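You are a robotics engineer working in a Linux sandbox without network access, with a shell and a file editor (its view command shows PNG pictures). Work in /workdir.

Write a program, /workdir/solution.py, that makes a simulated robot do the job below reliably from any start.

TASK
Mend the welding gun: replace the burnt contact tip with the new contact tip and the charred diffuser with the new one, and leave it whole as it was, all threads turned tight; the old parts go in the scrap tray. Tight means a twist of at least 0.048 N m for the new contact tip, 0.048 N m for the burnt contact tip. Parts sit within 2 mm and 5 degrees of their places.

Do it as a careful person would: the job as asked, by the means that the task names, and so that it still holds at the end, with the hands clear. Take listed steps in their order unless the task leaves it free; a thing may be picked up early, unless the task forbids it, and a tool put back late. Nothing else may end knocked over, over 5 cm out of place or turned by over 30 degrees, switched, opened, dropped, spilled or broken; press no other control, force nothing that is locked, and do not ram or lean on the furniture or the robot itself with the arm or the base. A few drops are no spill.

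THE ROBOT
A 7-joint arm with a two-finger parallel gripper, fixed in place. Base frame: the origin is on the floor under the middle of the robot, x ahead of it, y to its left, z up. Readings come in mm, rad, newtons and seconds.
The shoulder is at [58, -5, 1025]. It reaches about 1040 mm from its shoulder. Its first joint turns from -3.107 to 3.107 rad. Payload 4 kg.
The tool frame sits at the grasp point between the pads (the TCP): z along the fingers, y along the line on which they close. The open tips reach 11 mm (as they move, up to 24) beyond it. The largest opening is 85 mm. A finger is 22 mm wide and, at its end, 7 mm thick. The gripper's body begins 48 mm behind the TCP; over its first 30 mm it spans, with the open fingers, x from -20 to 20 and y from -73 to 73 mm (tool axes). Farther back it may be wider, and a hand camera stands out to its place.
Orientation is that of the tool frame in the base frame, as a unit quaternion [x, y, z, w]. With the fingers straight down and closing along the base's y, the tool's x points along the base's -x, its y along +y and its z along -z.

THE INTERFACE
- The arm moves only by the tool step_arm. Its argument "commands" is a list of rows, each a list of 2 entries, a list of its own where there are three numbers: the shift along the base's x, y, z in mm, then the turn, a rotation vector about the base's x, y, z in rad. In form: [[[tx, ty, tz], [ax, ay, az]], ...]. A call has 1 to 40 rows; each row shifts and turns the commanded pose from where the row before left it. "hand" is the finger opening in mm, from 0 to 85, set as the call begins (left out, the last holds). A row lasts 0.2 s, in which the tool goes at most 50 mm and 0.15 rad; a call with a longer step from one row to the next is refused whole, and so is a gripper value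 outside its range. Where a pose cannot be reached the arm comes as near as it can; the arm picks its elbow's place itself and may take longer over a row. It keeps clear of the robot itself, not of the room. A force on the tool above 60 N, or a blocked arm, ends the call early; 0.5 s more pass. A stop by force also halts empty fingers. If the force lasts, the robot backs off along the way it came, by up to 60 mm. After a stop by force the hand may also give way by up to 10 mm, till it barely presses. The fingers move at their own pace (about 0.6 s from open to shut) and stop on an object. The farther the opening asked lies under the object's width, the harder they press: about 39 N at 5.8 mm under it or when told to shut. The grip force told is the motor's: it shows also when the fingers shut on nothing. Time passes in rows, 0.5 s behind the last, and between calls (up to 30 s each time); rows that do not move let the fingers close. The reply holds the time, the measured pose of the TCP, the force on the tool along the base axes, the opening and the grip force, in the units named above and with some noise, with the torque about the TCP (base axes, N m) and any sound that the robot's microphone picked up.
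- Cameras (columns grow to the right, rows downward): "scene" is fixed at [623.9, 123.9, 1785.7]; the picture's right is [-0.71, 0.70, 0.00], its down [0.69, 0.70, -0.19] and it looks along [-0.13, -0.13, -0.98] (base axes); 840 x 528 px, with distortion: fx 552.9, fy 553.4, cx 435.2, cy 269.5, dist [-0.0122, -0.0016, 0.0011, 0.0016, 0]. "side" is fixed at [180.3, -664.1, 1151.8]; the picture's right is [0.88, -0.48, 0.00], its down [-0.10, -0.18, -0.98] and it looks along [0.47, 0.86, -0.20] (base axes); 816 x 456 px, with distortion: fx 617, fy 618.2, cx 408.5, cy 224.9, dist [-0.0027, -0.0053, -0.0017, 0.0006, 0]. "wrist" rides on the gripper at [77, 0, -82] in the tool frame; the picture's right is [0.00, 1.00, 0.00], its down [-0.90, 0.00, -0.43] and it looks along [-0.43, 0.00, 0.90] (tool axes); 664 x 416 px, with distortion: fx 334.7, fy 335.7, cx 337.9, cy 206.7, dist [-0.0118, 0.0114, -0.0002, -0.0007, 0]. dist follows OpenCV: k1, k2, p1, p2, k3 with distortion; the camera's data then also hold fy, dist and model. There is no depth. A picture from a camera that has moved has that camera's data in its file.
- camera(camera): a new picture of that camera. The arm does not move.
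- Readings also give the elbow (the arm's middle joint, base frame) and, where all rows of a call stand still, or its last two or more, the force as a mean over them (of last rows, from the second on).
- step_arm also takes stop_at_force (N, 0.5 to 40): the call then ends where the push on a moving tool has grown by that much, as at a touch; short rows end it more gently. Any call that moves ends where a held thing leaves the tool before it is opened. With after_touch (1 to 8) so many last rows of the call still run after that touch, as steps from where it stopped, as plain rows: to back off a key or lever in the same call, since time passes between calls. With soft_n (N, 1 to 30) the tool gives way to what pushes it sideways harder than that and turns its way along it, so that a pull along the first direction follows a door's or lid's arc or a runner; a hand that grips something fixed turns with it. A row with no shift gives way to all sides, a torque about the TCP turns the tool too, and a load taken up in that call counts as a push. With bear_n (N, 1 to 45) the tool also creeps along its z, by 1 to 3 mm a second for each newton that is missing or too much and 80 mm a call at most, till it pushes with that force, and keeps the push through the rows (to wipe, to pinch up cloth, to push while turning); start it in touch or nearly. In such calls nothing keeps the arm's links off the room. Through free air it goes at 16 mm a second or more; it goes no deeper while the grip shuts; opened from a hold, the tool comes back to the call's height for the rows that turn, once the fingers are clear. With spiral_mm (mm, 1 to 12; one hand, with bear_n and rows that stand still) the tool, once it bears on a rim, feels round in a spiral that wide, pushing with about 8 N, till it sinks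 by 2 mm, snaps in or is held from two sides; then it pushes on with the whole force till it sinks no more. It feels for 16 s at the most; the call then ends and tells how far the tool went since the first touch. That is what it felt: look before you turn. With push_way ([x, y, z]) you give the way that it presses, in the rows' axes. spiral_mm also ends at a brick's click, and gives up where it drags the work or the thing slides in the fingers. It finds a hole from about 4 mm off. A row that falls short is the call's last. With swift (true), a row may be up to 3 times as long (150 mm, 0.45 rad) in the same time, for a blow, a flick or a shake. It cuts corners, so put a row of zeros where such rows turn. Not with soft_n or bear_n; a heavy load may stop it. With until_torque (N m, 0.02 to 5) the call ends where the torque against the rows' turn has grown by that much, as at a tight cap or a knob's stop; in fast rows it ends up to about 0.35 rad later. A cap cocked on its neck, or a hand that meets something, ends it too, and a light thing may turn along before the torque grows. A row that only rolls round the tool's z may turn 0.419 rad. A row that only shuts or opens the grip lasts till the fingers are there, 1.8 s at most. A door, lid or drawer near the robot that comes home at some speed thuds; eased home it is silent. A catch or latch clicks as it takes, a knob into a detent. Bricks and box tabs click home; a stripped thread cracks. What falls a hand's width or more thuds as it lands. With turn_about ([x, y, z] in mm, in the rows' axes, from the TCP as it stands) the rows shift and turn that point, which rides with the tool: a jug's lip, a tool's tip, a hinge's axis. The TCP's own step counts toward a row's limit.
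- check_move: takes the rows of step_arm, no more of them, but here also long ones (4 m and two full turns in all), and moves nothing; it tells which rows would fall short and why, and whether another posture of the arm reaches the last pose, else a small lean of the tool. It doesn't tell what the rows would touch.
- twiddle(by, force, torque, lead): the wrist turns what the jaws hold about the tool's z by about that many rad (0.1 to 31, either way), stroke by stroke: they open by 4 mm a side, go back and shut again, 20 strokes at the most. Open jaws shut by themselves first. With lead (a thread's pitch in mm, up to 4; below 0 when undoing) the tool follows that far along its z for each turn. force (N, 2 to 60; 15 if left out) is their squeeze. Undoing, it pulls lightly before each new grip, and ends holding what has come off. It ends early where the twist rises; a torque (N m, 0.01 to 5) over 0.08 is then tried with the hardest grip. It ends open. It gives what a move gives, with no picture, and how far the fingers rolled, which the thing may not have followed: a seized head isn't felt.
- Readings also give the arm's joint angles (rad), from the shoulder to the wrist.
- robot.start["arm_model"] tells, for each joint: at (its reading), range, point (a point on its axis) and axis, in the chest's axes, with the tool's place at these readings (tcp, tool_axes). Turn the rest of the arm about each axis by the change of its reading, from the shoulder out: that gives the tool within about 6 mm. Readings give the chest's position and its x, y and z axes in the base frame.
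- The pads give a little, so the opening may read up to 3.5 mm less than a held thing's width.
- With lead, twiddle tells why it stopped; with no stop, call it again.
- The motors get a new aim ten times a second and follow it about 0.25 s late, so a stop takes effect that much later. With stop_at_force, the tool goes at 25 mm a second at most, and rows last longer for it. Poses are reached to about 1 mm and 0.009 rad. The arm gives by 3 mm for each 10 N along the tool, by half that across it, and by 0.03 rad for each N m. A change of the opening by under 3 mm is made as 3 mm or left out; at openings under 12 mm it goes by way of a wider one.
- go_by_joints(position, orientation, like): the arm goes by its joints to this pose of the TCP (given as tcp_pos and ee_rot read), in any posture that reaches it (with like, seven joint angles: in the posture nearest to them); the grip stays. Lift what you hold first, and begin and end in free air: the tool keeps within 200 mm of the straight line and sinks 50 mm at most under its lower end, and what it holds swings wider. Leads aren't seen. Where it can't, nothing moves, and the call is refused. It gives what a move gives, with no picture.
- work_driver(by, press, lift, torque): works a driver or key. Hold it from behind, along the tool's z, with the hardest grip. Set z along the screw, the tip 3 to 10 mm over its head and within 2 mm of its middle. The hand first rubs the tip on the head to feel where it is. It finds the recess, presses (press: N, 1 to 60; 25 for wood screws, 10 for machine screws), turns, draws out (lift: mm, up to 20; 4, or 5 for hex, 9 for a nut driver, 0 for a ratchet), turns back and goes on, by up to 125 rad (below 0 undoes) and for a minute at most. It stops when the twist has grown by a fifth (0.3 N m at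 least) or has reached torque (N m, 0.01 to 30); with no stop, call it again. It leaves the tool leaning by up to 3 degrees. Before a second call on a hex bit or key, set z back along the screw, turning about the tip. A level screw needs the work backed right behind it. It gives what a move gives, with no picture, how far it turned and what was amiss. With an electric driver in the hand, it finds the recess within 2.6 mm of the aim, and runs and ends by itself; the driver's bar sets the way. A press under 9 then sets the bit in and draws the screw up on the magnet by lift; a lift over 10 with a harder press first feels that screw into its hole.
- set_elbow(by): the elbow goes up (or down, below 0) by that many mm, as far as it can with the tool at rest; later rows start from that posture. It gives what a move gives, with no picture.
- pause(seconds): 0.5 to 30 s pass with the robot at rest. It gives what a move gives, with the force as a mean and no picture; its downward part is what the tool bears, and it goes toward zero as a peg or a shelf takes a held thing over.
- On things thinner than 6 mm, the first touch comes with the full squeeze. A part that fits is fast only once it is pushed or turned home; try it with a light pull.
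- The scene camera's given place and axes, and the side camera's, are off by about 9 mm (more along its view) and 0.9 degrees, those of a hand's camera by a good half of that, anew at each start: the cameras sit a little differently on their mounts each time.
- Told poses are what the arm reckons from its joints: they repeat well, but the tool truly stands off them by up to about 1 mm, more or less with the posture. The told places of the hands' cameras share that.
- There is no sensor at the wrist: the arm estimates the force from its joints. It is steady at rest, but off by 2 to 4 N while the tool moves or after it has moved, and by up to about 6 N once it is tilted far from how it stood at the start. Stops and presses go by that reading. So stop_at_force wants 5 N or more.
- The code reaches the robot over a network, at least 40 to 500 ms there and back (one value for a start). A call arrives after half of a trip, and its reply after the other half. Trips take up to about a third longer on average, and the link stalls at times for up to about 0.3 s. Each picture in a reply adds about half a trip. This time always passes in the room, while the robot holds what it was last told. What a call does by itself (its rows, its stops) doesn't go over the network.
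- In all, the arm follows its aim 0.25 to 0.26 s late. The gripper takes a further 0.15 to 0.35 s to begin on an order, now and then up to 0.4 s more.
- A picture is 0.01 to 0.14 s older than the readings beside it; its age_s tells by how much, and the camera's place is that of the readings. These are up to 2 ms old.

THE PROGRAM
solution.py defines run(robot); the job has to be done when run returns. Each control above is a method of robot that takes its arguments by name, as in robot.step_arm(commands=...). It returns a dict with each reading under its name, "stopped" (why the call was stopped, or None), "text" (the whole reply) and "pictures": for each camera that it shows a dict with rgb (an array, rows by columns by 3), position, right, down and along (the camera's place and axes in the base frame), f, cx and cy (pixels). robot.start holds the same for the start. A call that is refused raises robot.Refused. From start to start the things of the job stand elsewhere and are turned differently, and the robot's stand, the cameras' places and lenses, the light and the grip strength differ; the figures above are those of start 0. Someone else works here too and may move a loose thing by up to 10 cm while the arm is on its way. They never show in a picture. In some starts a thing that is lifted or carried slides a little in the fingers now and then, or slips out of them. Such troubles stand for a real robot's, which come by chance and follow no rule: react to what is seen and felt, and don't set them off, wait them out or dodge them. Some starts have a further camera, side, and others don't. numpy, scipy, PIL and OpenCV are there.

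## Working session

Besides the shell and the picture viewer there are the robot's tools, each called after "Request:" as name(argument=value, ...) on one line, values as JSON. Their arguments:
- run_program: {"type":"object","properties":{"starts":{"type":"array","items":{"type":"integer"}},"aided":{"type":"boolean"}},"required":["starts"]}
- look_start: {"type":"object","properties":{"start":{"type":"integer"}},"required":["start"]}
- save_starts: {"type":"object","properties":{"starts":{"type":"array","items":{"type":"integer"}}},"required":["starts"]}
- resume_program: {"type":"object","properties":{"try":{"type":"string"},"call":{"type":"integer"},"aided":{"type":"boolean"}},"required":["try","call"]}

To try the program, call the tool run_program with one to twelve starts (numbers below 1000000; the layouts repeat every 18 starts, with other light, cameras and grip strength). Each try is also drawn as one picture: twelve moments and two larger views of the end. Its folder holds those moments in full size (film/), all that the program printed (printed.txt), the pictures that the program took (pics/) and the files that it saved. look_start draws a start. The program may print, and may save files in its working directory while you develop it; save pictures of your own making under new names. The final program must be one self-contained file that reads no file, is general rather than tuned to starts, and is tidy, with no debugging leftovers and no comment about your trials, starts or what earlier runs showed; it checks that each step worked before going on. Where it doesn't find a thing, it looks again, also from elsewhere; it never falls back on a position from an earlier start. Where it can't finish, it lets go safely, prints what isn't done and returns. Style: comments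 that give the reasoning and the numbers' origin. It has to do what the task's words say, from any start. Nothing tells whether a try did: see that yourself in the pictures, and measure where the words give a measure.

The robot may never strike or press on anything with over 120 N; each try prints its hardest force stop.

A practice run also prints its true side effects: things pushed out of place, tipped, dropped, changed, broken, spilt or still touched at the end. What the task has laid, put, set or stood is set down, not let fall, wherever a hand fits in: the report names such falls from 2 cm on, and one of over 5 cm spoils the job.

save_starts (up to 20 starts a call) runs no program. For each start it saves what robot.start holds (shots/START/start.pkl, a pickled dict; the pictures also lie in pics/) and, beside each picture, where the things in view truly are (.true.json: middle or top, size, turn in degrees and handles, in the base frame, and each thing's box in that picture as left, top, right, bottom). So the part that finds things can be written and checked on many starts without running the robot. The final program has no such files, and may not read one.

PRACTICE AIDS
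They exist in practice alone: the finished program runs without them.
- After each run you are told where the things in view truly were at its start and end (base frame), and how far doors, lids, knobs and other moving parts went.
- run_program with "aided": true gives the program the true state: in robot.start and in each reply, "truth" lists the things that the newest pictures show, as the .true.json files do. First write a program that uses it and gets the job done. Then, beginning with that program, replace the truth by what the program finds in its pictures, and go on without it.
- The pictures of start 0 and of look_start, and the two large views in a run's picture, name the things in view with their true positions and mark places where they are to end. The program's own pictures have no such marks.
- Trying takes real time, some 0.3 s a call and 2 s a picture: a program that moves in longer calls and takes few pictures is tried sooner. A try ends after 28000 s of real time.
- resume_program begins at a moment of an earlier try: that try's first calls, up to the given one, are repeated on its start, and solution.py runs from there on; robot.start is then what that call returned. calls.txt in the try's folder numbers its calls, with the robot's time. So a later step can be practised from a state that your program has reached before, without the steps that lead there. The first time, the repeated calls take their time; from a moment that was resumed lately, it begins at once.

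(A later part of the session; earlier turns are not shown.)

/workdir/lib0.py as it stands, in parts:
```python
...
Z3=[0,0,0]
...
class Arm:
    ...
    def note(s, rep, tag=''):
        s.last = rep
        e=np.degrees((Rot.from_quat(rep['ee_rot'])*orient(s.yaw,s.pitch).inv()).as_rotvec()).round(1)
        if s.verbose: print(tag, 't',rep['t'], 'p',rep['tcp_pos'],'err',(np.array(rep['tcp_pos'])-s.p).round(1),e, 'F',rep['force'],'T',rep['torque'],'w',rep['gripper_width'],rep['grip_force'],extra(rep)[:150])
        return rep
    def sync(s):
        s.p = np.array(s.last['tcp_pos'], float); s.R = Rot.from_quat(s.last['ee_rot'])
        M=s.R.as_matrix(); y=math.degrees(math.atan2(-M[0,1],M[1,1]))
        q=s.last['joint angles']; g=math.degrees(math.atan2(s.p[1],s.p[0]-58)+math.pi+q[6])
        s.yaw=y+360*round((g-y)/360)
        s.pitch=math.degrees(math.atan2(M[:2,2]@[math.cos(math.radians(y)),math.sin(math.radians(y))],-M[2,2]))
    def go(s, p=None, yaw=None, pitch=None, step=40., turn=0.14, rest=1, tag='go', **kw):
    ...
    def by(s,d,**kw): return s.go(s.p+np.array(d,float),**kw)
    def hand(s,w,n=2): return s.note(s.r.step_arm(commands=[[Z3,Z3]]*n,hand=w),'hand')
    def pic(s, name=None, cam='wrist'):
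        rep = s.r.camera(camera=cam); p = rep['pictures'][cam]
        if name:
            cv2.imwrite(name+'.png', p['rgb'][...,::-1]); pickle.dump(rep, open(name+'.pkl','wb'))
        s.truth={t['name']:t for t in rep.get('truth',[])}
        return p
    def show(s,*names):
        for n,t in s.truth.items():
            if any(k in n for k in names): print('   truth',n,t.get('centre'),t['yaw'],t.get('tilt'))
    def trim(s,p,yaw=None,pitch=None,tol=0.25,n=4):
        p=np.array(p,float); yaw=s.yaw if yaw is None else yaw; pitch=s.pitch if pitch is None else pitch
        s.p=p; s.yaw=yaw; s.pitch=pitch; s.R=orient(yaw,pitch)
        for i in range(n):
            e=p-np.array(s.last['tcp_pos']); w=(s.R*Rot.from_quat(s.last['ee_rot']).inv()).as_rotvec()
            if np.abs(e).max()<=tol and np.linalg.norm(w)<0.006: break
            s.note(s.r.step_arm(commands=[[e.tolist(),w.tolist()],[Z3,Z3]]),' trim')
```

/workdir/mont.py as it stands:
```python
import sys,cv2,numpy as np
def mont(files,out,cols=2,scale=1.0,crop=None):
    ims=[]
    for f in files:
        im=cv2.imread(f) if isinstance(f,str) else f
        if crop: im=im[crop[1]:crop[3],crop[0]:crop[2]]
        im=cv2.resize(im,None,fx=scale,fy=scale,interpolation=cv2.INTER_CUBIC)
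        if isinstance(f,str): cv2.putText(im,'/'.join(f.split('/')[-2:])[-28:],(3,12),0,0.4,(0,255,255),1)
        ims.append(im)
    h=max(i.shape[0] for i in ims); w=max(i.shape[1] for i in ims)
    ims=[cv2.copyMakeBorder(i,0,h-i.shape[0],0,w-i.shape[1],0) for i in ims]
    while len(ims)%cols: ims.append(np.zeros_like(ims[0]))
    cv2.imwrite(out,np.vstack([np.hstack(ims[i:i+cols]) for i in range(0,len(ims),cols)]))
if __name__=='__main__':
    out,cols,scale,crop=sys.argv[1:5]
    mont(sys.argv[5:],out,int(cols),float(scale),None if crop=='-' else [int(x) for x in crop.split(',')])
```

View /workdir/v/c.png

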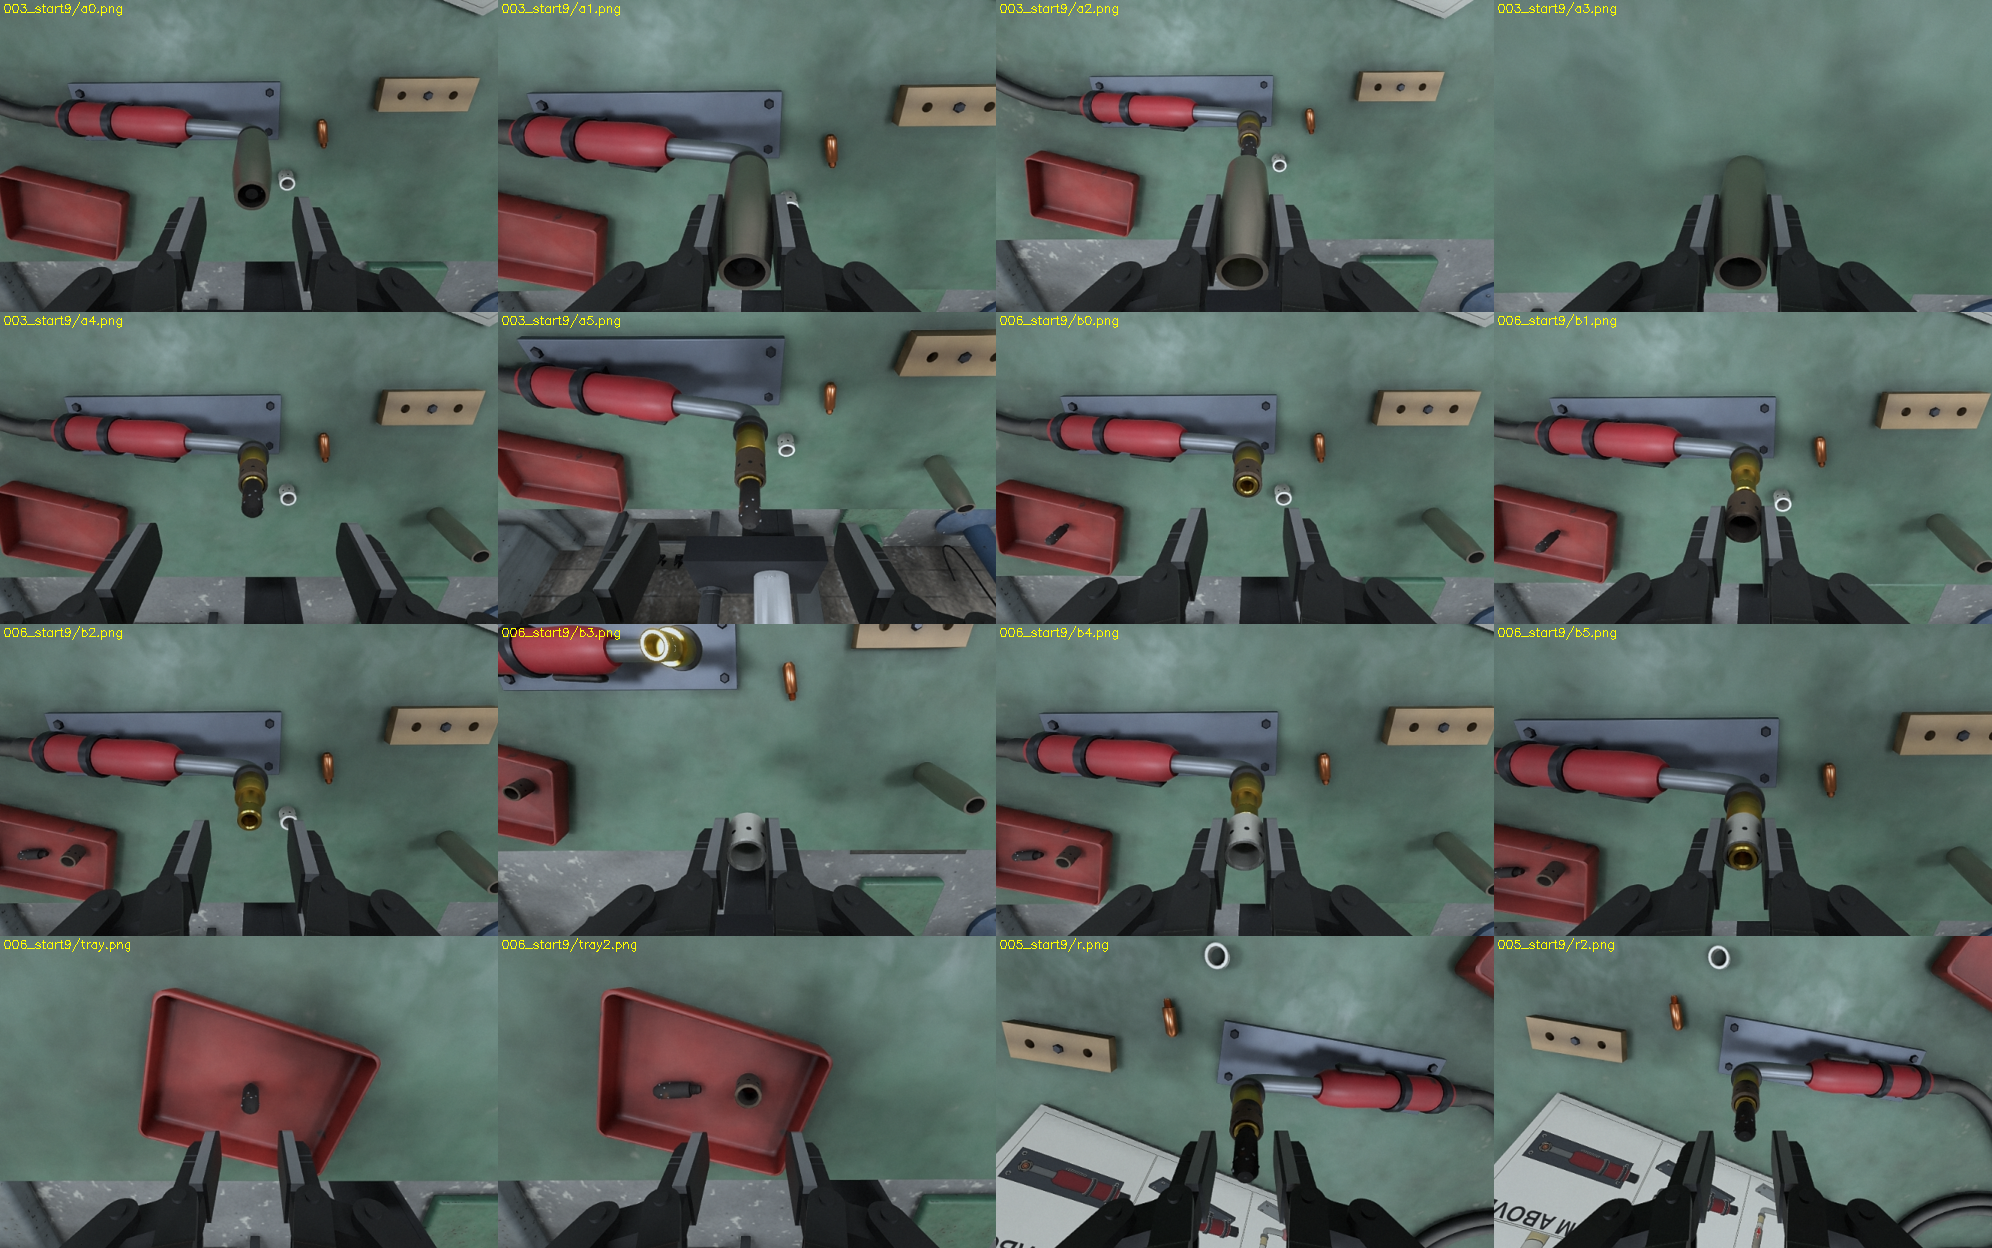

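View /workdir/v/d.png

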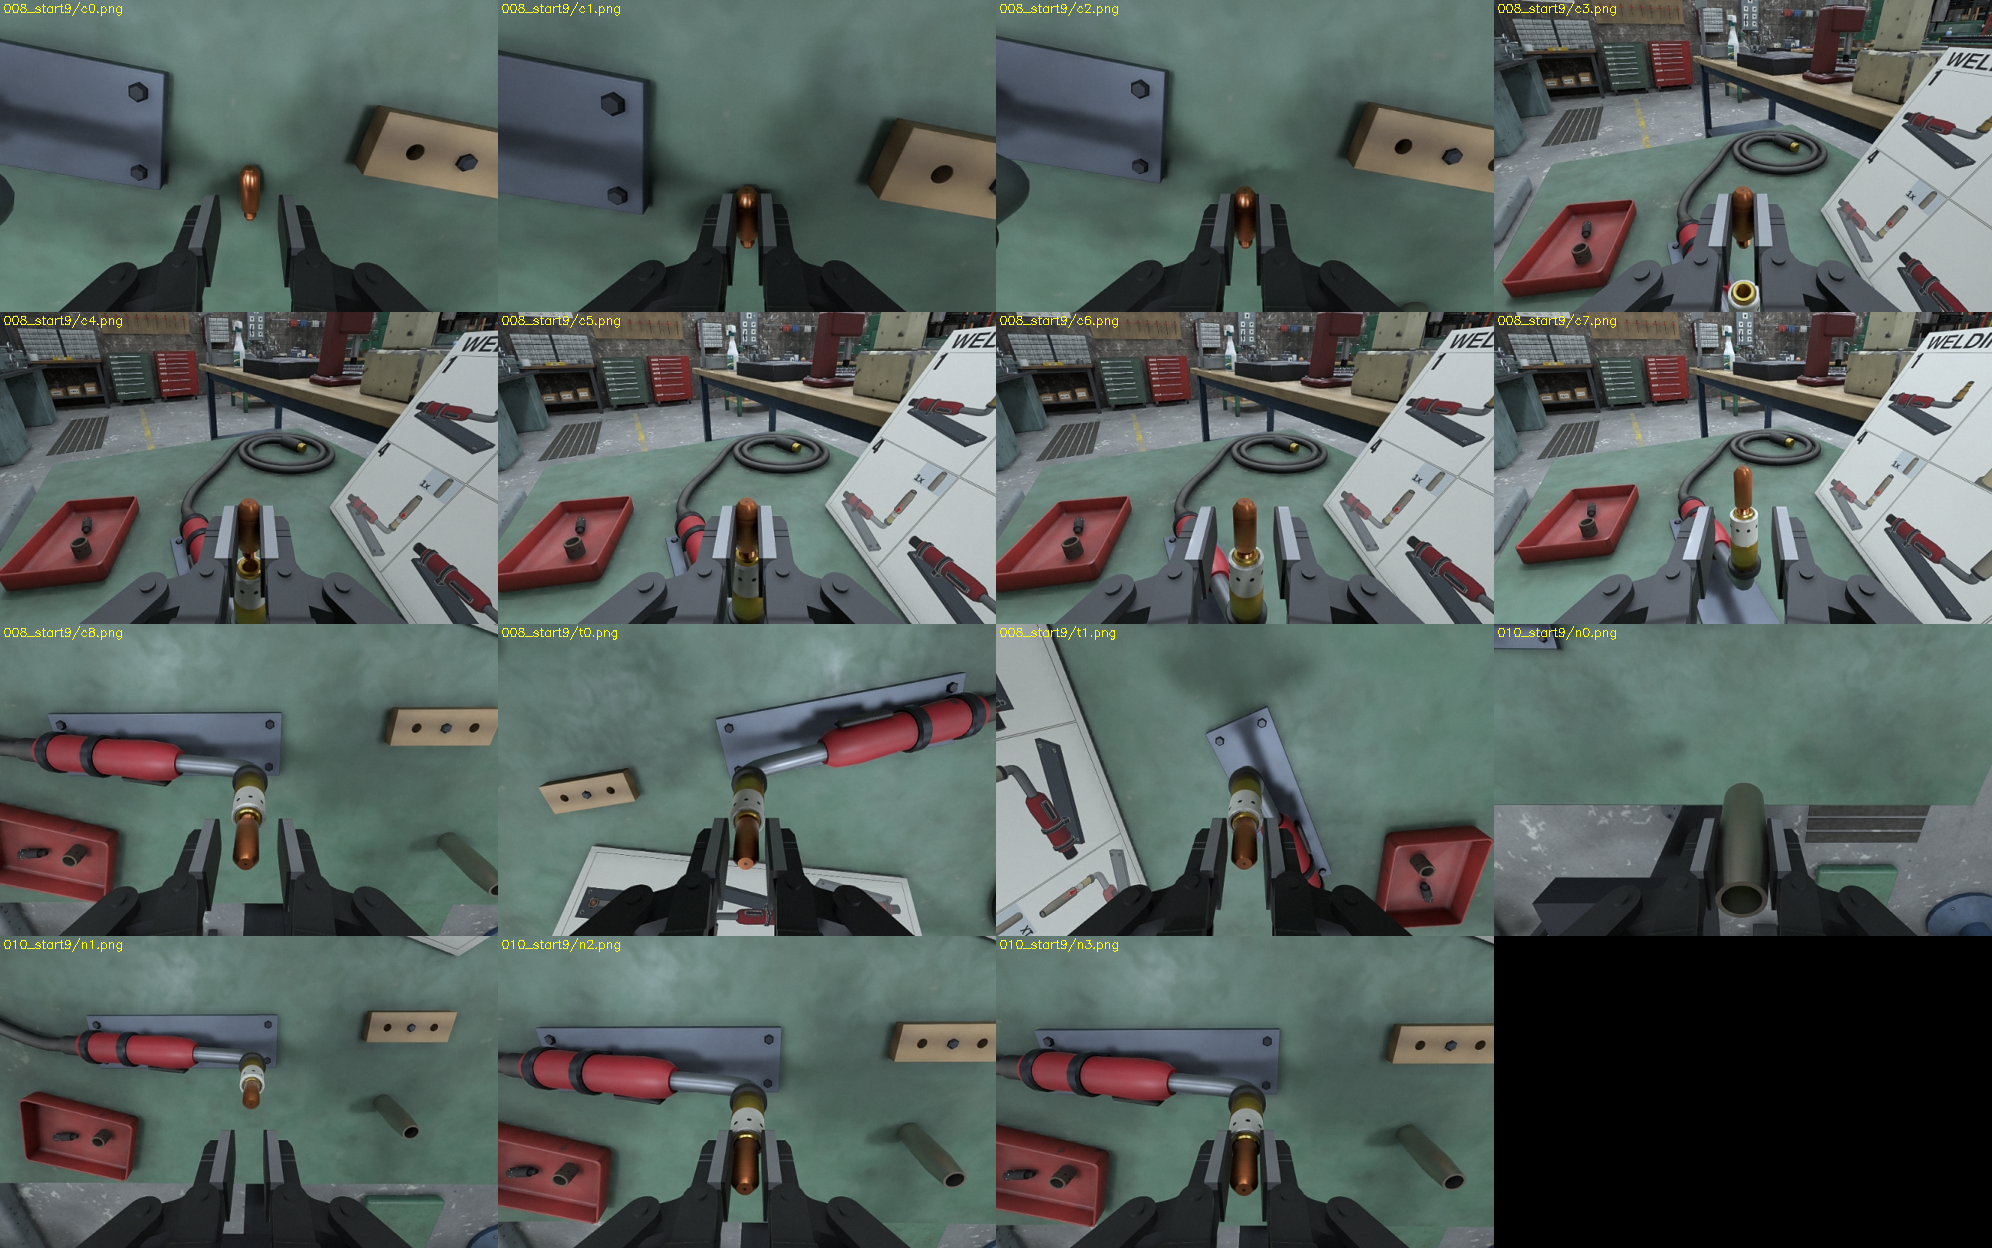

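```bash
cd /workdir && cat runs/010_start9/calls.txt | cut -c1-200 | tail -32; grep truth runs/010_start9/printed.txt
```

```text
118 451.4 s step_arm
119 453.3 s step_arm
120 455.1 s step_arm
121 457.0 s step_arm
122 459.1 s step_arm
123 459.5 s camera
124 461.3 s step_arm
125 463.4 s step_arm
126 463.8 s camera
127 469.2 s step_arm
128 469.6 s camera
129 471.3 s step_arm
130 472.8 s step_arm
131 474.2 s step_arm
132 475.7 s step_arm
133 477.2 s step_arm
134 478.7 s step_arm
135 480.2 s step_arm
136 481.7 s step_arm
137 483.2 s step_arm
138 483.6 s camera
139 485.1 s step_arm
140 487.4 s step_arm
141 489.9 s step_arm
142 490.2 s camera
143 490.8 s check_move
144 491.2 s check_move
145 491.6 s camera
146 495.1 s step_arm
147 495.5 s camera
148 499.2 s step_arm
149 499.6 s camera
   truth gas nozzle [501.0, -199.0, 968.0] -90.0 1
   truth gas nozzle [542.0, -135.0, 778.0] -76.0 0
   truth gas nozzle [542.0, -135.0, 778.0] -76.0 0
   truth gas nozzle [542.0, -135.0, 778.0] -76.0 0
   truth new diffuser [630.0, 50.0, 869.0] 84.0 0
   truth new contact tip [630.0, 50.0, 892.0] -117.0 0
   truth gas nozzle [542.0, -135.0, 778.0] -76.0 0
{'stopped': None, 'text': 'would fall short: row 1, 2 (row 1: joint 4 at its end (1 is at the shoulder); short by 187.0 mm and 0.0 rad; no clear posture reaches the last pose from here)', 'would fall short': 'row 1, 2 (row 1: joint 4 at its end (1 is at the shoulder); short by 187.0 mm and 0.0 rad; no clear posture reaches the last pose from here)', 'truth': [{'name': 'new diffuser', 'centre': [630.0, 50.0, 869.0], 'size': [19.0, 19.0, 22.0], 'yaw': 84.0, 'tilt': 0, 'foot_top_z': [858.0, 880.0]}, {'name': 'new contact tip', 'centre': [630.0, 50.0, 892.0], 'size': [12.0, 12.0, 36.0], 'yaw': -117.0, 'tilt': 0, 'foot_top_z': [874.0, 910.0]}, {'name':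 'gas nozzle', 'centre': [542.0, -135.0, 778.0], 'size': [25.0, 25.0, 76.0], 'yaw': -76.0, 'tilt': 0, 'foot_top_z': [740.0, 816.0]}, {'name': 'burnt contact tip', 'centre': [487.0, 335.0, 750.0], 'size': [12.0, 12.0, 36.0], 'yaw': 3.0, 'tilt': 90, 'foot_top_z': [743.0, 757.0]}, {'name': 'charred diffuser', 'centre': [488.0, 278.0, 755.0], 'size': [19.0, 19.0, 22.0], 'yaw': -90.0, 'tilt': 0, 'foot_top_z': [744.0, 766.0]}, {'name': 'scrap tray', 'top': [488.0, 306.0, 744.0], 'size': [140.0, 100.0], 'yaw': -107.0}, {'name': 'leaflet', 'centre': [881.0, -6.0, 873.0], 'size': [420.0, 193.0, 265.0], 'yaw': -108.0, 'tilt': 0, 'foot_top_z': [740.0, 1005.0]}, {'name': 'scrap tray', 'centre': [488.0, 306.0, 754.0], 'size': [150.0, 110.0, 28.0], 'yaw': -107.0, 'tilt': 0, 'foot_top_z': [740.0, 768.0]}], 'pictures': {}}
{'stopped': None, 'text': 'every row is in reach', 'every row is in reach': '', 'truth': [{'name': 'new diffuser', 'centre': [630.0, 50.0, 869.0], 'size': [19.0, 19.0, 22.0], 'yaw': 84.0, 'tilt': 0, 'foot_top_z': [858.0, 880.0]}, {'name': 'new contact tip', 'centre': [630.0, 50.0, 892.0], 'size': [12.0, 12.0, 36.0], 'yaw': -117.0, 'tilt': 0, 'foot_top_z': [874.0, 910.0]}, {'name': 'gas nozzle', 'centre': [542.0, -135.0, 778.0], 'size': [25.0, 25.0, 76.0], 'yaw': -76.0, 'tilt': 0, 'foot_top_z': [740.0, 816.0]}, {'name': 'burnt contact tip', 'centre': [487.0, 335.0, 750.0], 'size': [12.0, 12.0, 36.0], 'yaw': 3.0, 'tilt': 90, 'foot_top_z': [743.0, 757.0]}, {'name': 'charred diffuser', 'centre': [488.0, 278.0, 755.0], 'size': [19.0, 19.0, 22.0], 'yaw': -90.0, 'tilt': 0, 'foot_top_z': [744.0, 766.0]}, {'name': 'scrap tray', 'top': [488.0, 306.0, 744.0], 'size': [140.0, 100.0], 'yaw': -107.0}, {'name': 'leaflet', 'centre': [881.0, -6.0, 873.0], 'size': [420.0, 193.0, 265.0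], 'yaw': -108.0, 'tilt': 0, 'foot_top_z': [740.0, 1005.0]}, {'name': 'scrap tray', 'centre': [488.0, 306.0, 754.0], 'size': [150.0, 110.0, 28.0], 'yaw': -107.0, 'tilt': 0, 'foot_top_z': [740.0, 768.0]}], 'pictures': {}}
```

```bash
cd /workdir && cat > e1.py <<'E'
def run(robot):
    a=Arm(robot)
    a.go([542,-135.5,980],180,0,hand=45); a.go([542,-135.5,850]); a.go([542,-135.5,798],step=15); a.hand(0)
    a.go([542,-135.5,990]); a.pic('n0'); a.show('nozzle')
    a.go([629.4,48.8,990]); a.go([629.4,48.8,978]); a.pic('n1'); a.show('nozzle')
    a.go([629.4,48.8,880],step=4,stop_at_force=6,tag='down'); a.pic('n2'); a.show('nozzle')
    for i in range(9):
        a.by([0,0,-3],rest=2,tag='push'); a.pic('p%d'%i); a.show('nozzle')
    a.by([0,0,12]); a.hand(45); a.sync(); a.by([0,0,60]); a.pic('n4'); a.show('nozzle','new')
E
cat lib0.py e1.py > solution.py
```

```text
(no output)
```

Request:
resume_program(try="010_start9", call=142, aided=true)

```text
start 9: the program ran to its end; ended at 535 s after 33 calls; force stops 0; side effects: none; picture: runs/013_start9/film.png
truly, at the start (base frame, mm): new diffuser middle [542.0, 8.0, 751.0], turned 83.0 degrees; new contact tip middle [603.0, -33.0, 746.0], turned -169.0 degrees; gas nozzle middle [630.0, 50.0, 874.0], turned -90.0 degrees; burnt contact tip middle [630.0, 50.0, 892.0], turned -90.0 degrees; scrap tray top [488.0, 306.0, 744.0], turned -107.0 degrees
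truly, at the end (base frame, mm): new diffuser middle [630.0, 50.0, 869.0], turned 84.0 degrees; new contact tip middle [630.0, 50.0, 892.0], turned -117.0 degrees; gas nozzle middle [716.0, 217.0, 753.0], turned -30.0 degrees; burnt contact tip middle [487.0, 335.0, 750.0], turned 3.0 degrees; charred diffuser middle [488.0, 278.0, 755.0], turned -90.0 degrees; scrap tray top [488.0, 306.0, 744.0], turned -107.0 degrees; leaflet middle [881.0, -6.0, 873.0], turned -108.0 degrees; scrap tray middle [488.0, 306.0, 754.0], turned -107.0 degrees
0, 217.0, 753.0] -30.0 90
push t 511.8 p [630.2, 48.5, 934.1] err [0.2 0.  2.9] [-0.2 -0.2 -0. ] F [0.0, -0.1, 6.3] T [-0.05, 0.01, -0.05] w 0.0 21.8 mean force: [-0.06, -0.14, 6.37]
   truth gas nozzle [716.0, 217.0, 753.0] -30.0 90
push t 513.9 p [630.1, 48.6, 934.1] err [0.1 0.1 5.9] [-0.1 -0.3 -0. ] F [-1.3, -0.2, 10.6] T [-0.06, 0.05, -0.05] w 0.0 29.2 mean force: [-1.38, -0.25, 10.6]
   truth gas nozzle [716.0, 217.0, 753.0] -30.0 90
push t 516.0 p [630.1, 48.6, 934.1] err [0.1 0.1 8.9] [-0.1 -0.3 -0. ] F [-2.8, -0.4, 15.0] T [-0.05, 0.09, -0.05] w 0.0 29.1 mean force: [-2.76, -0.4, 14.95]
   truth gas nozzle [716.0, 217.0, 753.0] -30.0 90
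push t 518.1 p [630.1, 48.6, 934.0] err [ 0.1  0.1 11.8] [-0.1 -0.5 -0. ] F [-4.3, -0.5, 19.2] T [-0.06, 0.13, -0.05] w 0.0 29.0 mean force: [-4.26, -0.56, 19.29]
   truth gas nozzle [716.0, 217.0, 753.0] -30.0 90
push t 520.1 p [630.1, 48.5, 934.0] err [ 0.1  0.  14.8] [ 0.1 -0.6 -0. ] F [-5.7, -0.9, 23.4] T [-0.03, 0.17, 0.0] w 0.0 28.9 mean force: [-5.75, -0.88, 23.36]
   truth gas nozzle [716.0, 217.0, 753.0] -30.0 90
push t 522.2 p [630.1, 48.4, 934.0] err [ 0.1 -0.1 17.8] [ 0.1 -0.7 -0. ] F [-7.4, -1.0, 27.8] T [-0.02, 0.2, -0.01] w 0.0 29.2 mean force: [-7.4, -1.0, 27.85]
   truth gas nozzle [716.0, 217.0, 753.0] -30.0 90
push t 524.3 p [630.1, 48.4, 933.9] err [ 0.1 -0.1 20.7] [ 0.1 -0.7 -0. ] F [-9.0, -1.2, 32.2] T [-0.02, 0.24, 0.0] w 0.0 28.7 mean force: [-9.02, -1.2, 32.21]
   truth gas nozzle [716.0, 217.0, 753.0] -30.0 90
push t 526.4 p [630.0, 48.4, 933.9] err [ 0.  -0.1 23.7] [ 0.2 -0.7 -0. ] F [-10.5, -1.4, 36.5] T [-0.01, 0.3, 0.01] w 0.0 29.0 mean force: [-10.61, -1.38, 36.56]
   truth gas nozzle [716.0, 217.0, 753.0] -30.0 90
push t 528.5 p [630.0, 48.4, 933.9] err [ 0.  -0.1 26.7] [ 0.2 -0.8 -0. ] F [-12.1, -1.5, 40.9] T [-0.02, 0.32, 0.02] w 0.0 28.9 mean force: [-12.14, -1.52, 40.92]
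   truth gas nozzle [716.0, 217.0, 753.0] -30.0 90
go t 530.4 p [630.2, 48.5, 934.0] err [ 0.2  0.  14.8] [ 0.1 -0.6 -0. ] F [-6.2, -1.5, 23.2] T [0.04, 0.06, -0.04] w 0.0 28.6 
hand t 532.7 p [630.2, 48.6, 933.6] err [ 0.2  0.1 14.4] [ 0.1 -0.6 -0. ] F [0.0, -0.6, 0.3] T [0.07, -0.1, -0.17] w 45.6 0.2 mean force: [-0.04, -0.7, 1.71]
go t 534.2 p [630.2, 48.8, 979.3] err [  0.    0.2 -14.3] [-0.2  0.7  0.1] F [2.0, 0.7, 0.6] T [-0.09, 0.29, -0.12] w 45.6 0.1 
   truth new diffuser [630.0, 50.0, 869.0] 84.0 0
   truth new contact tip [630.0, 50.0, 892.0] -117.0 0
   truth gas nozzle [716.0, 217.0, 753.0] -30.0 90
```

```bash
cd /workdir && head -16 runs/013_start9/printed.txt | cut -c1-330; python3 mont.py v/c.png 3 0.75 - runs/013_start9/n[014].png
```

```text
go t 493.8 p [542.3, -135.8, 979.8] err [ 0.3 -0.3 -0.2] [-0.1  0.  -0.3] F [0.4, 1.7, 1.9] T [-0.03, 0.01, -0.07] w 44.9 0.1 
go t 495.7 p [542.3, -135.8, 849.3] err [ 0.3 -0.3 -0.7] [-0.1  0.1 -0.3] F [1.5, 0.8, 0.6] T [-0.13, 0.22, -0.17] w 44.9 0.0 
go t 497.6 p [542.3, -135.7, 797.5] err [ 0.3 -0.2 -0.5] [-0.1  0.1 -0.3] F [1.0, -1.1, 2.4] T [0.15, 0.14, -0.13] w 44.4 0.1 
hand t 499.3 p [542.4, -135.7, 797.8] err [ 0.4 -0.2 -0.2] [-0.1  0.  -0.3] F [1.1, -1.1, 2.5] T [0.16, 0.14, -0.13] w 0.0 21.8 mean force: [1.04, -1.11, 2.45]
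go t 501.4 p [542.0, -135.6, 989.9] err [ 0.  -0.1 -0.1] [-0.2  0.  -0.3] F [1.1, -0.8, 0.9] T [0.07, -0.05, -0.22] w 0.0 21.7 
   truth gas nozzle [716.0, 217.0, 753.0] -30.0 90
go t 504.2 p [629.9, 48.8, 989.9] err [ 0.5  0.  -0.1] [-0.2  0.1 -0.2] F [-0.1, 0.8, -0.7] T [-0.32, -0.13, -0.06] w 0.0 22.0 
go t 505.5 p [629.5, 48.6, 977.6] err [ 0.1 -0.2 -0.4] [-0.2  0.  -0.3] F [0.5, -0.2, 1.0] T [-0.06, -0.18, -0.16] w 0.0 22.1 
   truth gas nozzle [716.0, 217.0, 753.0] -30.0 90
down t 509.7 p [630.0, 48.5, 934.2] err [ 0.6 -0.3 54.2] [-0.2  0.1 -0.3] F [0.8, 0.0, 2.9] T [-0.07, -0.01, -0.06] w 0.0 22.1 stopped in row 13: the force on the tool changed by as much as was asked; the commanded pose now lies on the row's line, as far along as the tool got
   truth gas nozzle [716.0, 217.0, 753.0] -30.0 90
push t 511.8 p [630.2, 48.5, 934.1] err [0.2 0.  2.9] [-0.2 -0.2 -0. ] F [0.0, -0.1, 6.3] T [-0.05, 0.01, -0.05] w 0.0 21.8 mean force: [-0.06, -0.14, 6.37]
   truth gas nozzle [716.0, 217.0, 753.0] -30.0 90
push t 513.9 p [630.1, 48.6, 934.1] err [0.1 0.1 5.9] [-0.1 -0.3 -0. ] F [-1.3, -0.2, 10.6] T [-0.06, 0.05, -0.05] w 0.0 29.2 mean force: [-1.38, -0.25, 10.6]
   truth gas nozzle [716.0, 217.0, 753.0] -30.0 90
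push t 516.0 p [630.1, 48.6, 934.1] err [0.1 0.1 8.9] [-0.1 -0.3 -0. ] F [-2.8, -0.4, 15.0] T [-0.05, 0.09, -0.05] w 0.0 29.1 mean force: [-2.76, -0.4, 14.95]
```

```bash
cd /workdir && cat > e1.py <<'E'
def run(robot):
    a=Arm(robot); a.verbose=False
    a.go([500,0,1090],180,0,hand=45); a.pic(); N=np.array(a.truth['gas nozzle']['centre'])
    a.go([N[0],N[1],980]); a.go([N[0],N[1],894],step=15); a.trim([N[0],N[1],894]); a.verbose=True
    for off in (0,2.0):
        a.hand(0); a.by([0,0,90],step=8); a.pic('n0'); a.show('nozzle')
        a.trim([N[0]+off,N[1],980])
        a.go([N[0]+off,N[1],880],step=4,stop_at_force=6,tag='down'); a.pic('n2'); a.show('nozzle')
        if a.p[2]>915:
            a.note(robot.step_arm(commands=[[Z3,Z3]]*5,bear_n=8,spiral_mm=4),'spiral'); a.sync()
            a.go([*a.p[:2],880],step=4,stop_at_force=6,tag='down'); a.pic('n2'); a.show('nozzle')
        for i in range(7):
            a.by([0,0,-4],rest=2,tag='push'); a.pic(); a.show('nozzle')
        a.by([0,0,12]); a.hand(45); a.sync(); a.go([N[0],N[1],894]); a.pic('n4'); a.show('nozzle')
E
cat lib0.py e1.py > solution.py
```

```text
(no output)
```

Request:
run_program(starts=[19], aided=true)

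```text
start 19: the program ran to its end; ended at 71 s after 63 calls; force stops 0; side effects: none; picture: runs/014_start19/film.png
truly, at the start (base frame, mm): new diffuser middle [469.0, 187.0, 751.0], turned -17.0 degrees; new contact tip middle [563.0, -20.0, 746.0], turned 77.0 degrees; gas nozzle middle [630.0, 150.0, 874.0], turned -90.0 degrees; burnt contact tip middle [630.0, 150.0, 892.0], turned -90.0 degrees; scrap tray top [473.0, 341.0, 744.0], turned -82.0 degrees; scrap tray middle [473.0, 341.0, 754.0], turned -82.0 degrees
truly, at the end (base frame, mm): new diffuser middle [469.0, 187.0, 751.0], turned -17.0 degrees; new contact tip middle [563.0, -20.0, 746.0], turned 77.0 degrees; gas nozzle middle [631.0, 150.0, 885.0], turned -90.0 degrees; scrap tray top [473.0, 341.0, 744.0], turned -82.0 degrees; leaflet middle [899.0, 175.0, 873.0], turned -90.0 degrees; scrap tray middle [473.0, 341.0, 754.0], turned -82.0 degrees
0.0 1
spiral t 56.9 p [628.2, 148.5, 920.8] err [-3.9 -0.9 -7.4] [ 0.5 -0.2  0.3] F [-0.3, 1.0, 2.5] T [-0.01, -0.11, 0.12] w 25.2 44.0 mean force: [-1.24, 2.4, 7.13] | the tool went since the first touch: [-3.7, -1.0, -7.5] | stopped in row 5: it sank and bears again, or is held from 
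down t 58.3 p [627.8, 149.0, 915.4] err [-0.4  0.5 35.4] [-0.   0.1 -0. ] F [-0.1, 1.9, 1.6] T [-0.21, -0.04, 0.06] w 25.2 43.3 stopped in row 4: the force on the tool changed by as much as was asked; the commanded pose now lies on the row's line, as far along as the tool got
   truth gas nozzle [631.0, 149.0, 905.0] -90.0 2
push t 59.5 p [627.7, 148.7, 910.6] err [-0.1 -0.3 -0.8] [-0. -0.  0.] F [-0.3, 0.3, -1.1] T [-0.13, -0.06, 0.09] w 25.2 43.8 mean force: [-0.03, 0.62, 0.22]
   truth gas nozzle [631.0, 149.0, 901.0] -90.0 1
push t 61.0 p [628.2, 148.9, 907.4] err [ 0.4 -0.1  0. ] [-0. -0.  0.] F [-1.5, -0.1, 0.5] T [-0.02, -0.24, 0.12] w 25.2 44.0 mean force: [-1.46, -0.01, 0.35]
   truth gas nozzle [631.0, 149.0, 898.0] -90.0 1
push t 62.3 p [628.3, 149.4, 903.3] err [ 0.5  0.4 -0.1] [0.1 0.  0. ] F [-0.5, 2.0, -0.4] T [-0.01, -0.1, 0.16] w 25.2 44.2 mean force: [-0.56, 1.51, -0.16]
   truth gas nozzle [631.0, 149.0, 893.0] -90.0 1
push t 63.5 p [628.2, 149.4, 899.9] err [0.4 0.4 0.5] [0.3 0.  0. ] F [-0.2, 2.3, 0.8] T [0.03, -0.03, 0.01] w 25.2 43.6 mean force: [-0.32, 2.42, 0.57]
   truth gas nozzle [631.0, 149.0, 890.0] -89.0 1
push t 64.8 p [628.1, 149.5, 898.7] err [0.3 0.5 3.3] [0.3 0.  0.1] F [-0.8, 2.1, 5.0] T [0.11, 0.26, -0.01] w 25.2 43.6 mean force: [-0.88, 2.22, 4.91]
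   truth gas nozzle [631.0, 149.0, 889.0] -89.0 1
push t 66.0 p [628.0, 149.4, 897.4] err [0.2 0.4 6. ] [0.3 0.  0.1] F [-2.2, 2.0, 9.8] T [0.09, 0.31, 0.03] w 25.2 44.0 mean force: [-2.12, 2.07, 9.61]
   truth gas nozzle [631.0, 149.0, 888.0] -89.0 1
push t 67.3 p [628.0, 149.7, 891.4] err [0.2 0.7 4. ] [0.3 0.  0.1] F [-1.5, 2.6, 7.5] T [0.01, 0.18, 0.08] w 25.2 43.7 mean force: [-1.61, 2.6, 7.39]
   truth gas nozzle [631.0, 150.0, 882.0] -89.0 1
go t 68.3 p [628.2, 149.9, 894.5] err [ 0.4  0.9 -4.9] [0.2 0.  0. ] F [2.0, 4.4, -8.7] T [-0.1, 0.0, -0.03] w 25.2 43.6 
hand t 70.1 p [628.2, 149.9, 894.5] err [ 0.4  0.9 -4.9] [0.1 0.  0. ] F [0.3, 1.1, -1.3] T [-0.26, 0.01, -0.02] w 45.6 0.1 mean force: [0.14, 1.65, -1.34]
go t 71.1 p [630.1, 148.6, 898.7] err [ 0.1 -1.4  4.7] [0.1 0.  0. ] F [-0.5, 1.6, -1.9] T [-0.28, -0.08, 0.01] w 45.6 0.1 
   truth gas nozzle [631.0, 150.0, 885.0] -90.0 1
```

```bash
cd /workdir && cat runs/014_start19/printed.txt | sed -e 's/ T \[[^]]*\]//' -e 's/mean force.*//' | cut -c1-260
```

```text
hand t 14.9 p [630.5, 150.0, 894.3] err [0.5 0.  0.3] [-0.  -0.1 -0.2] F [-0.4, 1.3, -0.8] w 25.2 43.5 
go t 18.1 p [630.5, 149.8, 984.6] err [ 0.5 -0.2  0.6] [-0.  -0.1 -0.2] F [-0.2, 1.9, -2.2] w 25.2 44.0 heard: pop
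   truth gas nozzle [630.0, 150.0, 964.0] -90.0 0
 trim t 19.1 p [630.0, 150.7, 979.6] err [ 0.   0.7 -0.4] [-0.1 -0.1  0.3] F [-0.6, 1.1, -2.3] w 25.2 43.6 
 trim t 20.2 p [630.0, 149.8, 980.1] err [ 0.  -0.2  0.1] [-0.1 -0.1 -0.2] F [-0.4, 0.6, -2.2] w 25.2 43.7 
down t 24.8 p [630.2, 150.1, 908.7] err [ 0.2  0.1 28.7] [-0.1 -0.1 -0.2] F [1.3, 1.1, -0.2] w 25.2 43.9 stopped in row 20: the force on the tool changed by as much as was asked; the commanded pose now lies on the row's line, as far along as the tool got
   truth gas nozzle [630.0, 150.0, 888.0] -90.0 1
push t 26.1 p [630.2, 149.9, 908.7] err [ 0.  -0.2  4. ] [ 0.1 -0.   0. ] F [-0.3, 2.1, 4.9] w 25.2 43.3 
   truth gas nozzle [630.0, 150.0, 888.0] -90.0 1
push t 27.3 p [630.2, 149.9, 907.7] err [ 0.  -0.2  7. ] [ 0.2 -0.   0. ] F [-1.6, 2.0, 10.4] w 25.2 44.0 
   truth gas nozzle [630.0, 150.0, 888.0] -90.0 1
push t 28.6 p [630.2, 149.8, 901.8] err [ 0.  -0.3  5.1] [ 0.1 -0.   0. ] F [-1.3, 2.6, 6.9] w 25.2 43.9 
   truth gas nozzle [630.0, 150.0, 882.0] -90.0 1
push t 29.8 p [630.2, 149.8, 901.5] err [ 0.  -0.3  8.8] [ 0.2 -0.   0. ] F [-2.9, 2.1, 11.5] w 25.2 43.1 
   truth gas nozzle [630.0, 150.0, 881.0] -90.0 1
push t 31.1 p [631.1, 149.6, 900.6] err [ 0.9 -0.5 11.9] [0.5 0.1 0.1] F [-2.8, 0.6, 16.1] w 25.2 44.0 
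   truth gas nozzle [630.0, 150.0, 881.0] -90.0 1
push t 32.3 p [631.6, 149.6, 900.1] err [ 1.4 -0.5 15.4] [ 0.5 -0.   0.1] F [-3.7, 0.1, 21.4] w 25.2 43.0 
   truth gas nozzle [631.0, 150.0, 880.0] -90.0 1
push t 33.5 p [631.5, 149.6, 900.3] err [ 1.3 -0.5 19.6] [ 0.6 -0.1  0.1] F [-6.0, -0.6, 26.5] w 25.2 43.3 
   truth gas nozzle [631.0, 150.0, 880.0] -90.0 2
go t 34.6 p [631.4, 149.6, 900.3] err [ 1.2 -0.5  7.6] [ 0.6 -0.1  0.1] F [1.3, 1.7, 10.0] w 25.2 44.2 
hand t 36.4 p [631.4, 149.6, 900.3] err [ 1.2 -0.5  7.6] [ 0.6 -0.1  0.1] F [0.5, 0.4, 1.0] w 45.6 0.1 
go t 37.3 p [628.5, 149.5, 887.1] err [-1.5 -0.5 -6.9] [-0.5  0.5 -0. ] F [0.7, 0.7, -0.4] w 45.6 0.1 
   truth gas nozzle [631.0, 150.0, 880.0] -90.0 2
hand t 39.3 p [628.5, 149.9, 887.4] err [-1.5 -0.1 -6.6] [-0.3  0.5  0.1] F [0.5, 2.0, 0.4] w 25.2 43.6 
go t 42.5 p [628.5, 149.8, 977.5] err [-1.5 -0.2 -6.5] [-0.3  0.5 -0. ] F [1.1, 1.0, -3.5] w 25.2 43.8 
   truth gas nozzle [631.0, 149.0, 970.0] -90.0 1
 trim t 43.5 p [632.1, 149.7, 979.3] err [ 0.1 -0.3 -0.7] [ 0.  -0.1 -0. ] F [-1.3, -0.3, -3.7] w 25.2 43.9 
 trim t 44.5 p [632.1, 149.7, 980.2] err [ 0.1 -0.3  0.2] [ 0.  -0.1 -0. ] F [-1.6, -0.6, -4.1] w 25.2 43.7 
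 trim t 45.4 p [632.3, 150.7, 979.6] err [ 0.3  0.7 -0.4] [ 0.  -0.1 -0. ] F [-1.7, -0.6, -3.2] w 25.2 43.6 
 trim t 46.4 p [632.3, 149.9, 980.2] err [ 0.3 -0.1  0.2] [ 0.  -0.1 -0. ] F [-1.0, -0.7, -2.9] w 25.2 43.7 
down t 50.0 p [632.1, 149.4, 928.2] err [ 0.1 -0.6 48.2] [ 0. -0. -0.] F [0.1, 2.1, 1.4] w 25.2 43.7 stopped in row 15: the force on the tool changed by as much as was asked; the commanded pose now lies on the row's line, as far along as the tool got
   truth gas nozzle [635.0, 149.0, 918.0] -90.0 1
spiral t 56.9 p [628.2, 148.5, 920.8] err [-3.9 -0.9 -7.4] [ 0.5 -0.2  0.3] F [-0.3, 1.0, 2.5] w 25.2 44.0 
down t 58.3 p [627.8, 149.0, 915.4] err [-0.4  0.5 35.4] [-0.   0.1 -0. ] F [-0.1, 1.9, 1.6] w 25.2 43.3 stopped in row 4: the force on the tool changed by as much as was asked; the commanded pose now lies on the row's line, as far along as the tool got
   truth gas nozzle [631.0, 149.0, 905.0] -90.0 2
push t 59.5 p [627.7, 148.7, 910.6] err [-0.1 -0.3 -0.8] [-0. -0.  0.] F [-0.3, 0.3, -1.1] w 25.2 43.8 
   truth gas nozzle [631.0, 149.0, 901.0] -90.0 1
push t 61.0 p [628.2, 148.9, 907.4] err [ 0.4 -0.1  0. ] [-0. -0.  0.] F [-1.5, -0.1, 0.5] w 25.2 44.0 
   truth gas nozzle [631.0, 149.0, 898.0] -90.0 1
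push t 62.3 p [628.3, 149.4, 903.3] err [ 0.5  0.4 -0.1] [0.1 0.  0. ] F [-0.5, 2.0, -0.4] w 25.2 44.2 
   truth gas nozzle [631.0, 149.0, 893.0] -90.0 1
push t 63.5 p [628.2, 149.4, 899.9] err [0.4 0.4 0.5] [0.3 0.  0. ] F [-0.2, 2.3, 0.8] w 25.2 43.6 
   truth gas nozzle [631.0, 149.0, 890.0] -89.0 1
push t 64.8 p [628.1, 149.5, 898.7] err [0.3 0.5 3.3] [0.3 0.  0.1] F [-0.8, 2.1, 5.0] w 25.2 43.6 
   truth gas nozzle [631.0, 149.0, 889.0] -89.0 1
push t 66.0 p [628.0, 149.4, 897.4] err [0.2 0.4 6. ] [0.3 0.  0.1] F [-2.2, 2.0, 9.8] w 25.2 44.0 
   truth gas nozzle [631.0, 149.0, 888.0] -89.0 1
push t 67.3 p [628.0, 149.7, 891.4] err [0.2 0.7 4. ] [0.3 0.  0.1] F [-1.5, 2.6, 7.5] w 25.2 43.7 
   truth gas nozzle [631.0, 150.0, 882.0] -89.0 1
go t 68.3 p [628.2, 149.9, 894.5] err [ 0.4  0.9 -4.9] [0.2 0.  0. ] F [2.0, 4.4, -8.7] w 25.2 43.6 
hand t 70.1 p [628.2, 149.9, 894.5] err [ 0.4  0.9 -4.9] [0.1 0.  0. ] F [0.3, 1.1, -1.3] w 45.6 0.1 
go t 71.1 p [630.1, 148.6, 898.7] err [ 0.1 -1.4  4.7] [0.1 0.  0. ] F [-0.5, 1.6, -1.9] w 45.6 0.1 
   truth gas nozzle [631.0, 150.0, 885.0] -90.0 1
```

```bash
cd /workdir && sed -n 1,16p runs/014_start19/calls.txt; cat > e1.py <<'E'
def run(robot):
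    a=Arm(robot)
    for f in (10,15,20,25,30,35,40):
        a.note(robot.step_arm(commands=[[Z3,Z3]]*8,bear_n=f),'bear%d'%f); a.pic(); a.show('nozzle')
    a.sync(); a.hand(45); a.pic('n4'); a.show('nozzle')
E
cat lib0.py e1.py > solution.py
```

```text
1 5.4 s step_arm
2 5.4 s camera
3 7.6 s step_arm
4 9.5 s step_arm
5 10.5 s step_arm
6 11.4 s step_arm
7 12.4 s step_arm
8 13.3 s step_arm
9 14.9 s step_arm
10 18.1 s step_arm
11 18.1 s camera
12 19.1 s step_arm
13 20.2 s step_arm
14 24.8 s step_arm
15 24.9 s camera
16 26.1 s step_arm
```

Request:
resume_program(try="014_start19", call=14, aided=true)

```text
start 19: the program ran to its end; ended at 43 s after 16 calls; force stops 0; side effects: wg nozzle is still touched; picture: runs/015_start19/film.png
truly, at the start (base frame, mm): new diffuser middle [469.0, 187.0, 751.0], turned -17.0 degrees; new contact tip middle [563.0, -20.0, 746.0], turned 77.0 degrees; gas nozzle middle [630.0, 150.0, 874.0], turned -90.0 degrees; burnt contact tip middle [630.0, 150.0, 892.0], turned -90.0 degrees; scrap tray top [473.0, 341.0, 744.0], turned -82.0 degrees; scrap tray middle [473.0, 341.0, 754.0], turned -82.0 degrees
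truly, at the end (base frame, mm): new diffuser middle [469.0, 187.0, 751.0], turned -17.0 degrees; new contact tip middle [563.0, -20.0, 746.0], turned 77.0 degrees; gas nozzle middle [630.0, 150.0, 874.0], turned -90.0 degrees; scrap tray top [473.0, 341.0, 744.0], turned -82.0 degrees; leaflet middle [899.0, 175.0, 873.0], turned -90.0 degrees; scrap tray middle [473.0, 341.0, 754.0], turned -82.0 degrees
bear10 t 26.9 p [630.2, 149.9, 908.0] err [ 0.1 -0.2 -0.5] [ 0.2 -0.   0.1] F [-1.3, 1.8, 8.6] T [-0.13, 0.09, 0.04] w 25.2 43.8 mean force: [-1.05, 1.81, 7.64]
   truth gas nozzle [630.0, 150.0, 888.0] -90.0 1
bear15 t 29.2 p [630.1, 149.6, 901.4] err [ 0.  -0.5 -7.1] [ 0.2 -0.   0.1] F [-4.1, 1.1, 13.9] T [-0.13, 0.16, -0.01] w 25.2 43.9 mean force: [-3.07, 1.25, 10.79]
   truth gas nozzle [630.0, 150.0, 881.0] -90.0 1
bear20 t 31.4 p [630.6, 149.9, 900.5] err [ 0.5 -0.2 -8. ] [ 0.3 -0.1  0.2] F [-3.2, 0.8, 17.8] T [-0.31, 0.25, -0.05] w 25.2 43.7 mean force: [-3.19, 1.07, 17.76]
   truth gas nozzle [630.0, 150.0, 880.0] -90.0 1
bear25 t 33.7 p [631.3, 149.9, 900.2] err [ 1.2 -0.2 -8.3] [ 0.3 -0.2  0.2] F [-4.9, 0.4, 23.9] T [-0.36, 0.31, -0.04] w 25.2 43.6 mean force: [-4.57, 0.37, 22.98]
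   truth gas nozzle [631.0, 150.0, 880.0] -90.0 1
bear30 t 35.9 p [631.3, 149.8, 899.7] err [ 1.2 -0.3 -8.8] [ 0.5 -0.5  0.2] F [-4.7, -0.2, 28.8] T [-0.29, 0.32, -0.04] w 25.2 43.8 mean force: [-4.78, 0.13, 27.74]
   truth gas nozzle [631.0, 150.0, 880.0] -90.0 2
bear35 t 38.2 p [632.8, 150.0, 883.8] err [  2.7  -0.1 -24.7] [ 0.5 -0.7  0.2] F [-2.9, 1.5, 26.1] T [-0.23, 0.17, 0.0] w 25.2 43.5 mean force: [-3.93, 1.23, 26.82] | heard: snap
   truth gas nozzle [631.0, 150.0, 874.0] -90.0 1
bear40 t 40.4 p [634.1, 149.9, 864.0] err [  4.   -0.2 -44.5] [ 0.5 -0.6  0.2] F [-6.4, 0.4, 34.2] T [-0.14, 0.05, 0.0] w 25.2 44.4 mean force: [-3.44, 0.56, 29.16]
   truth gas nozzle [630.0, 150.0, 874.0] -90.0 0
hand t 42.7 p [634.3, 149.7, 864.1] err [ 0.2 -0.2  0.1] [ 0.5  0.1 -0. ] F [-1.2, 0.8, 2.2] T [-0.19, -0.13, 0.06] w 45.6 0.1 mean force: [-1.34, 1.26, 2.19]
   truth gas nozzle [630.0, 150.0, 874.0] -90.0 0
```

```bash
cd /workdir && cat runs/015_start19/printed.txt | cut -c1-300
```

```text
bear10 t 26.9 p [630.2, 149.9, 908.0] err [ 0.1 -0.2 -0.5] [ 0.2 -0.   0.1] F [-1.3, 1.8, 8.6] T [-0.13, 0.09, 0.04] w 25.2 43.8 mean force: [-1.05, 1.81, 7.64]
   truth gas nozzle [630.0, 150.0, 888.0] -90.0 1
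bear15 t 29.2 p [630.1, 149.6, 901.4] err [ 0.  -0.5 -7.1] [ 0.2 -0.   0.1] F [-4.1, 1.1, 13.9] T [-0.13, 0.16, -0.01] w 25.2 43.9 mean force: [-3.07, 1.25, 10.79]
   truth gas nozzle [630.0, 150.0, 881.0] -90.0 1
bear20 t 31.4 p [630.6, 149.9, 900.5] err [ 0.5 -0.2 -8. ] [ 0.3 -0.1  0.2] F [-3.2, 0.8, 17.8] T [-0.31, 0.25, -0.05] w 25.2 43.7 mean force: [-3.19, 1.07, 17.76]
   truth gas nozzle [630.0, 150.0, 880.0] -90.0 1
bear25 t 33.7 p [631.3, 149.9, 900.2] err [ 1.2 -0.2 -8.3] [ 0.3 -0.2  0.2] F [-4.9, 0.4, 23.9] T [-0.36, 0.31, -0.04] w 25.2 43.6 mean force: [-4.57, 0.37, 22.98]
   truth gas nozzle [631.0, 150.0, 880.0] -90.0 1
bear30 t 35.9 p [631.3, 149.8, 899.7] err [ 1.2 -0.3 -8.8] [ 0.5 -0.5  0.2] F [-4.7, -0.2, 28.8] T [-0.29, 0.32, -0.04] w 25.2 43.8 mean force: [-4.78, 0.13, 27.74]
   truth gas nozzle [631.0, 150.0, 880.0] -90.0 2
bear35 t 38.2 p [632.8, 150.0, 883.8] err [  2.7  -0.1 -24.7] [ 0.5 -0.7  0.2] F [-2.9, 1.5, 26.1] T [-0.23, 0.17, 0.0] w 25.2 43.5 mean force: [-3.93, 1.23, 26.82] | heard: snap
   truth gas nozzle [631.0, 150.0, 874.0] -90.0 1
bear40 t 40.4 p [634.1, 149.9, 864.0] err [  4.   -0.2 -44.5] [ 0.5 -0.6  0.2] F [-6.4, 0.4, 34.2] T [-0.14, 0.05, 0.0] w 25.2 44.4 mean force: [-3.44, 0.56, 29.16]
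   truth gas nozzle [630.0, 150.0, 874.0] -90.0 0
hand t 42.7 p [634.3, 149.7, 864.1] err [ 0.2 -0.2  0.1] [ 0.5  0.1 -0. ] F [-1.2, 0.8, 2.2] T [-0.19, -0.13, 0.06] w 45.6 0.1 mean force: [-1.34, 1.26, 2.19]
   truth gas nozzle [630.0, 150.0, 874.0] -90.0 0
```

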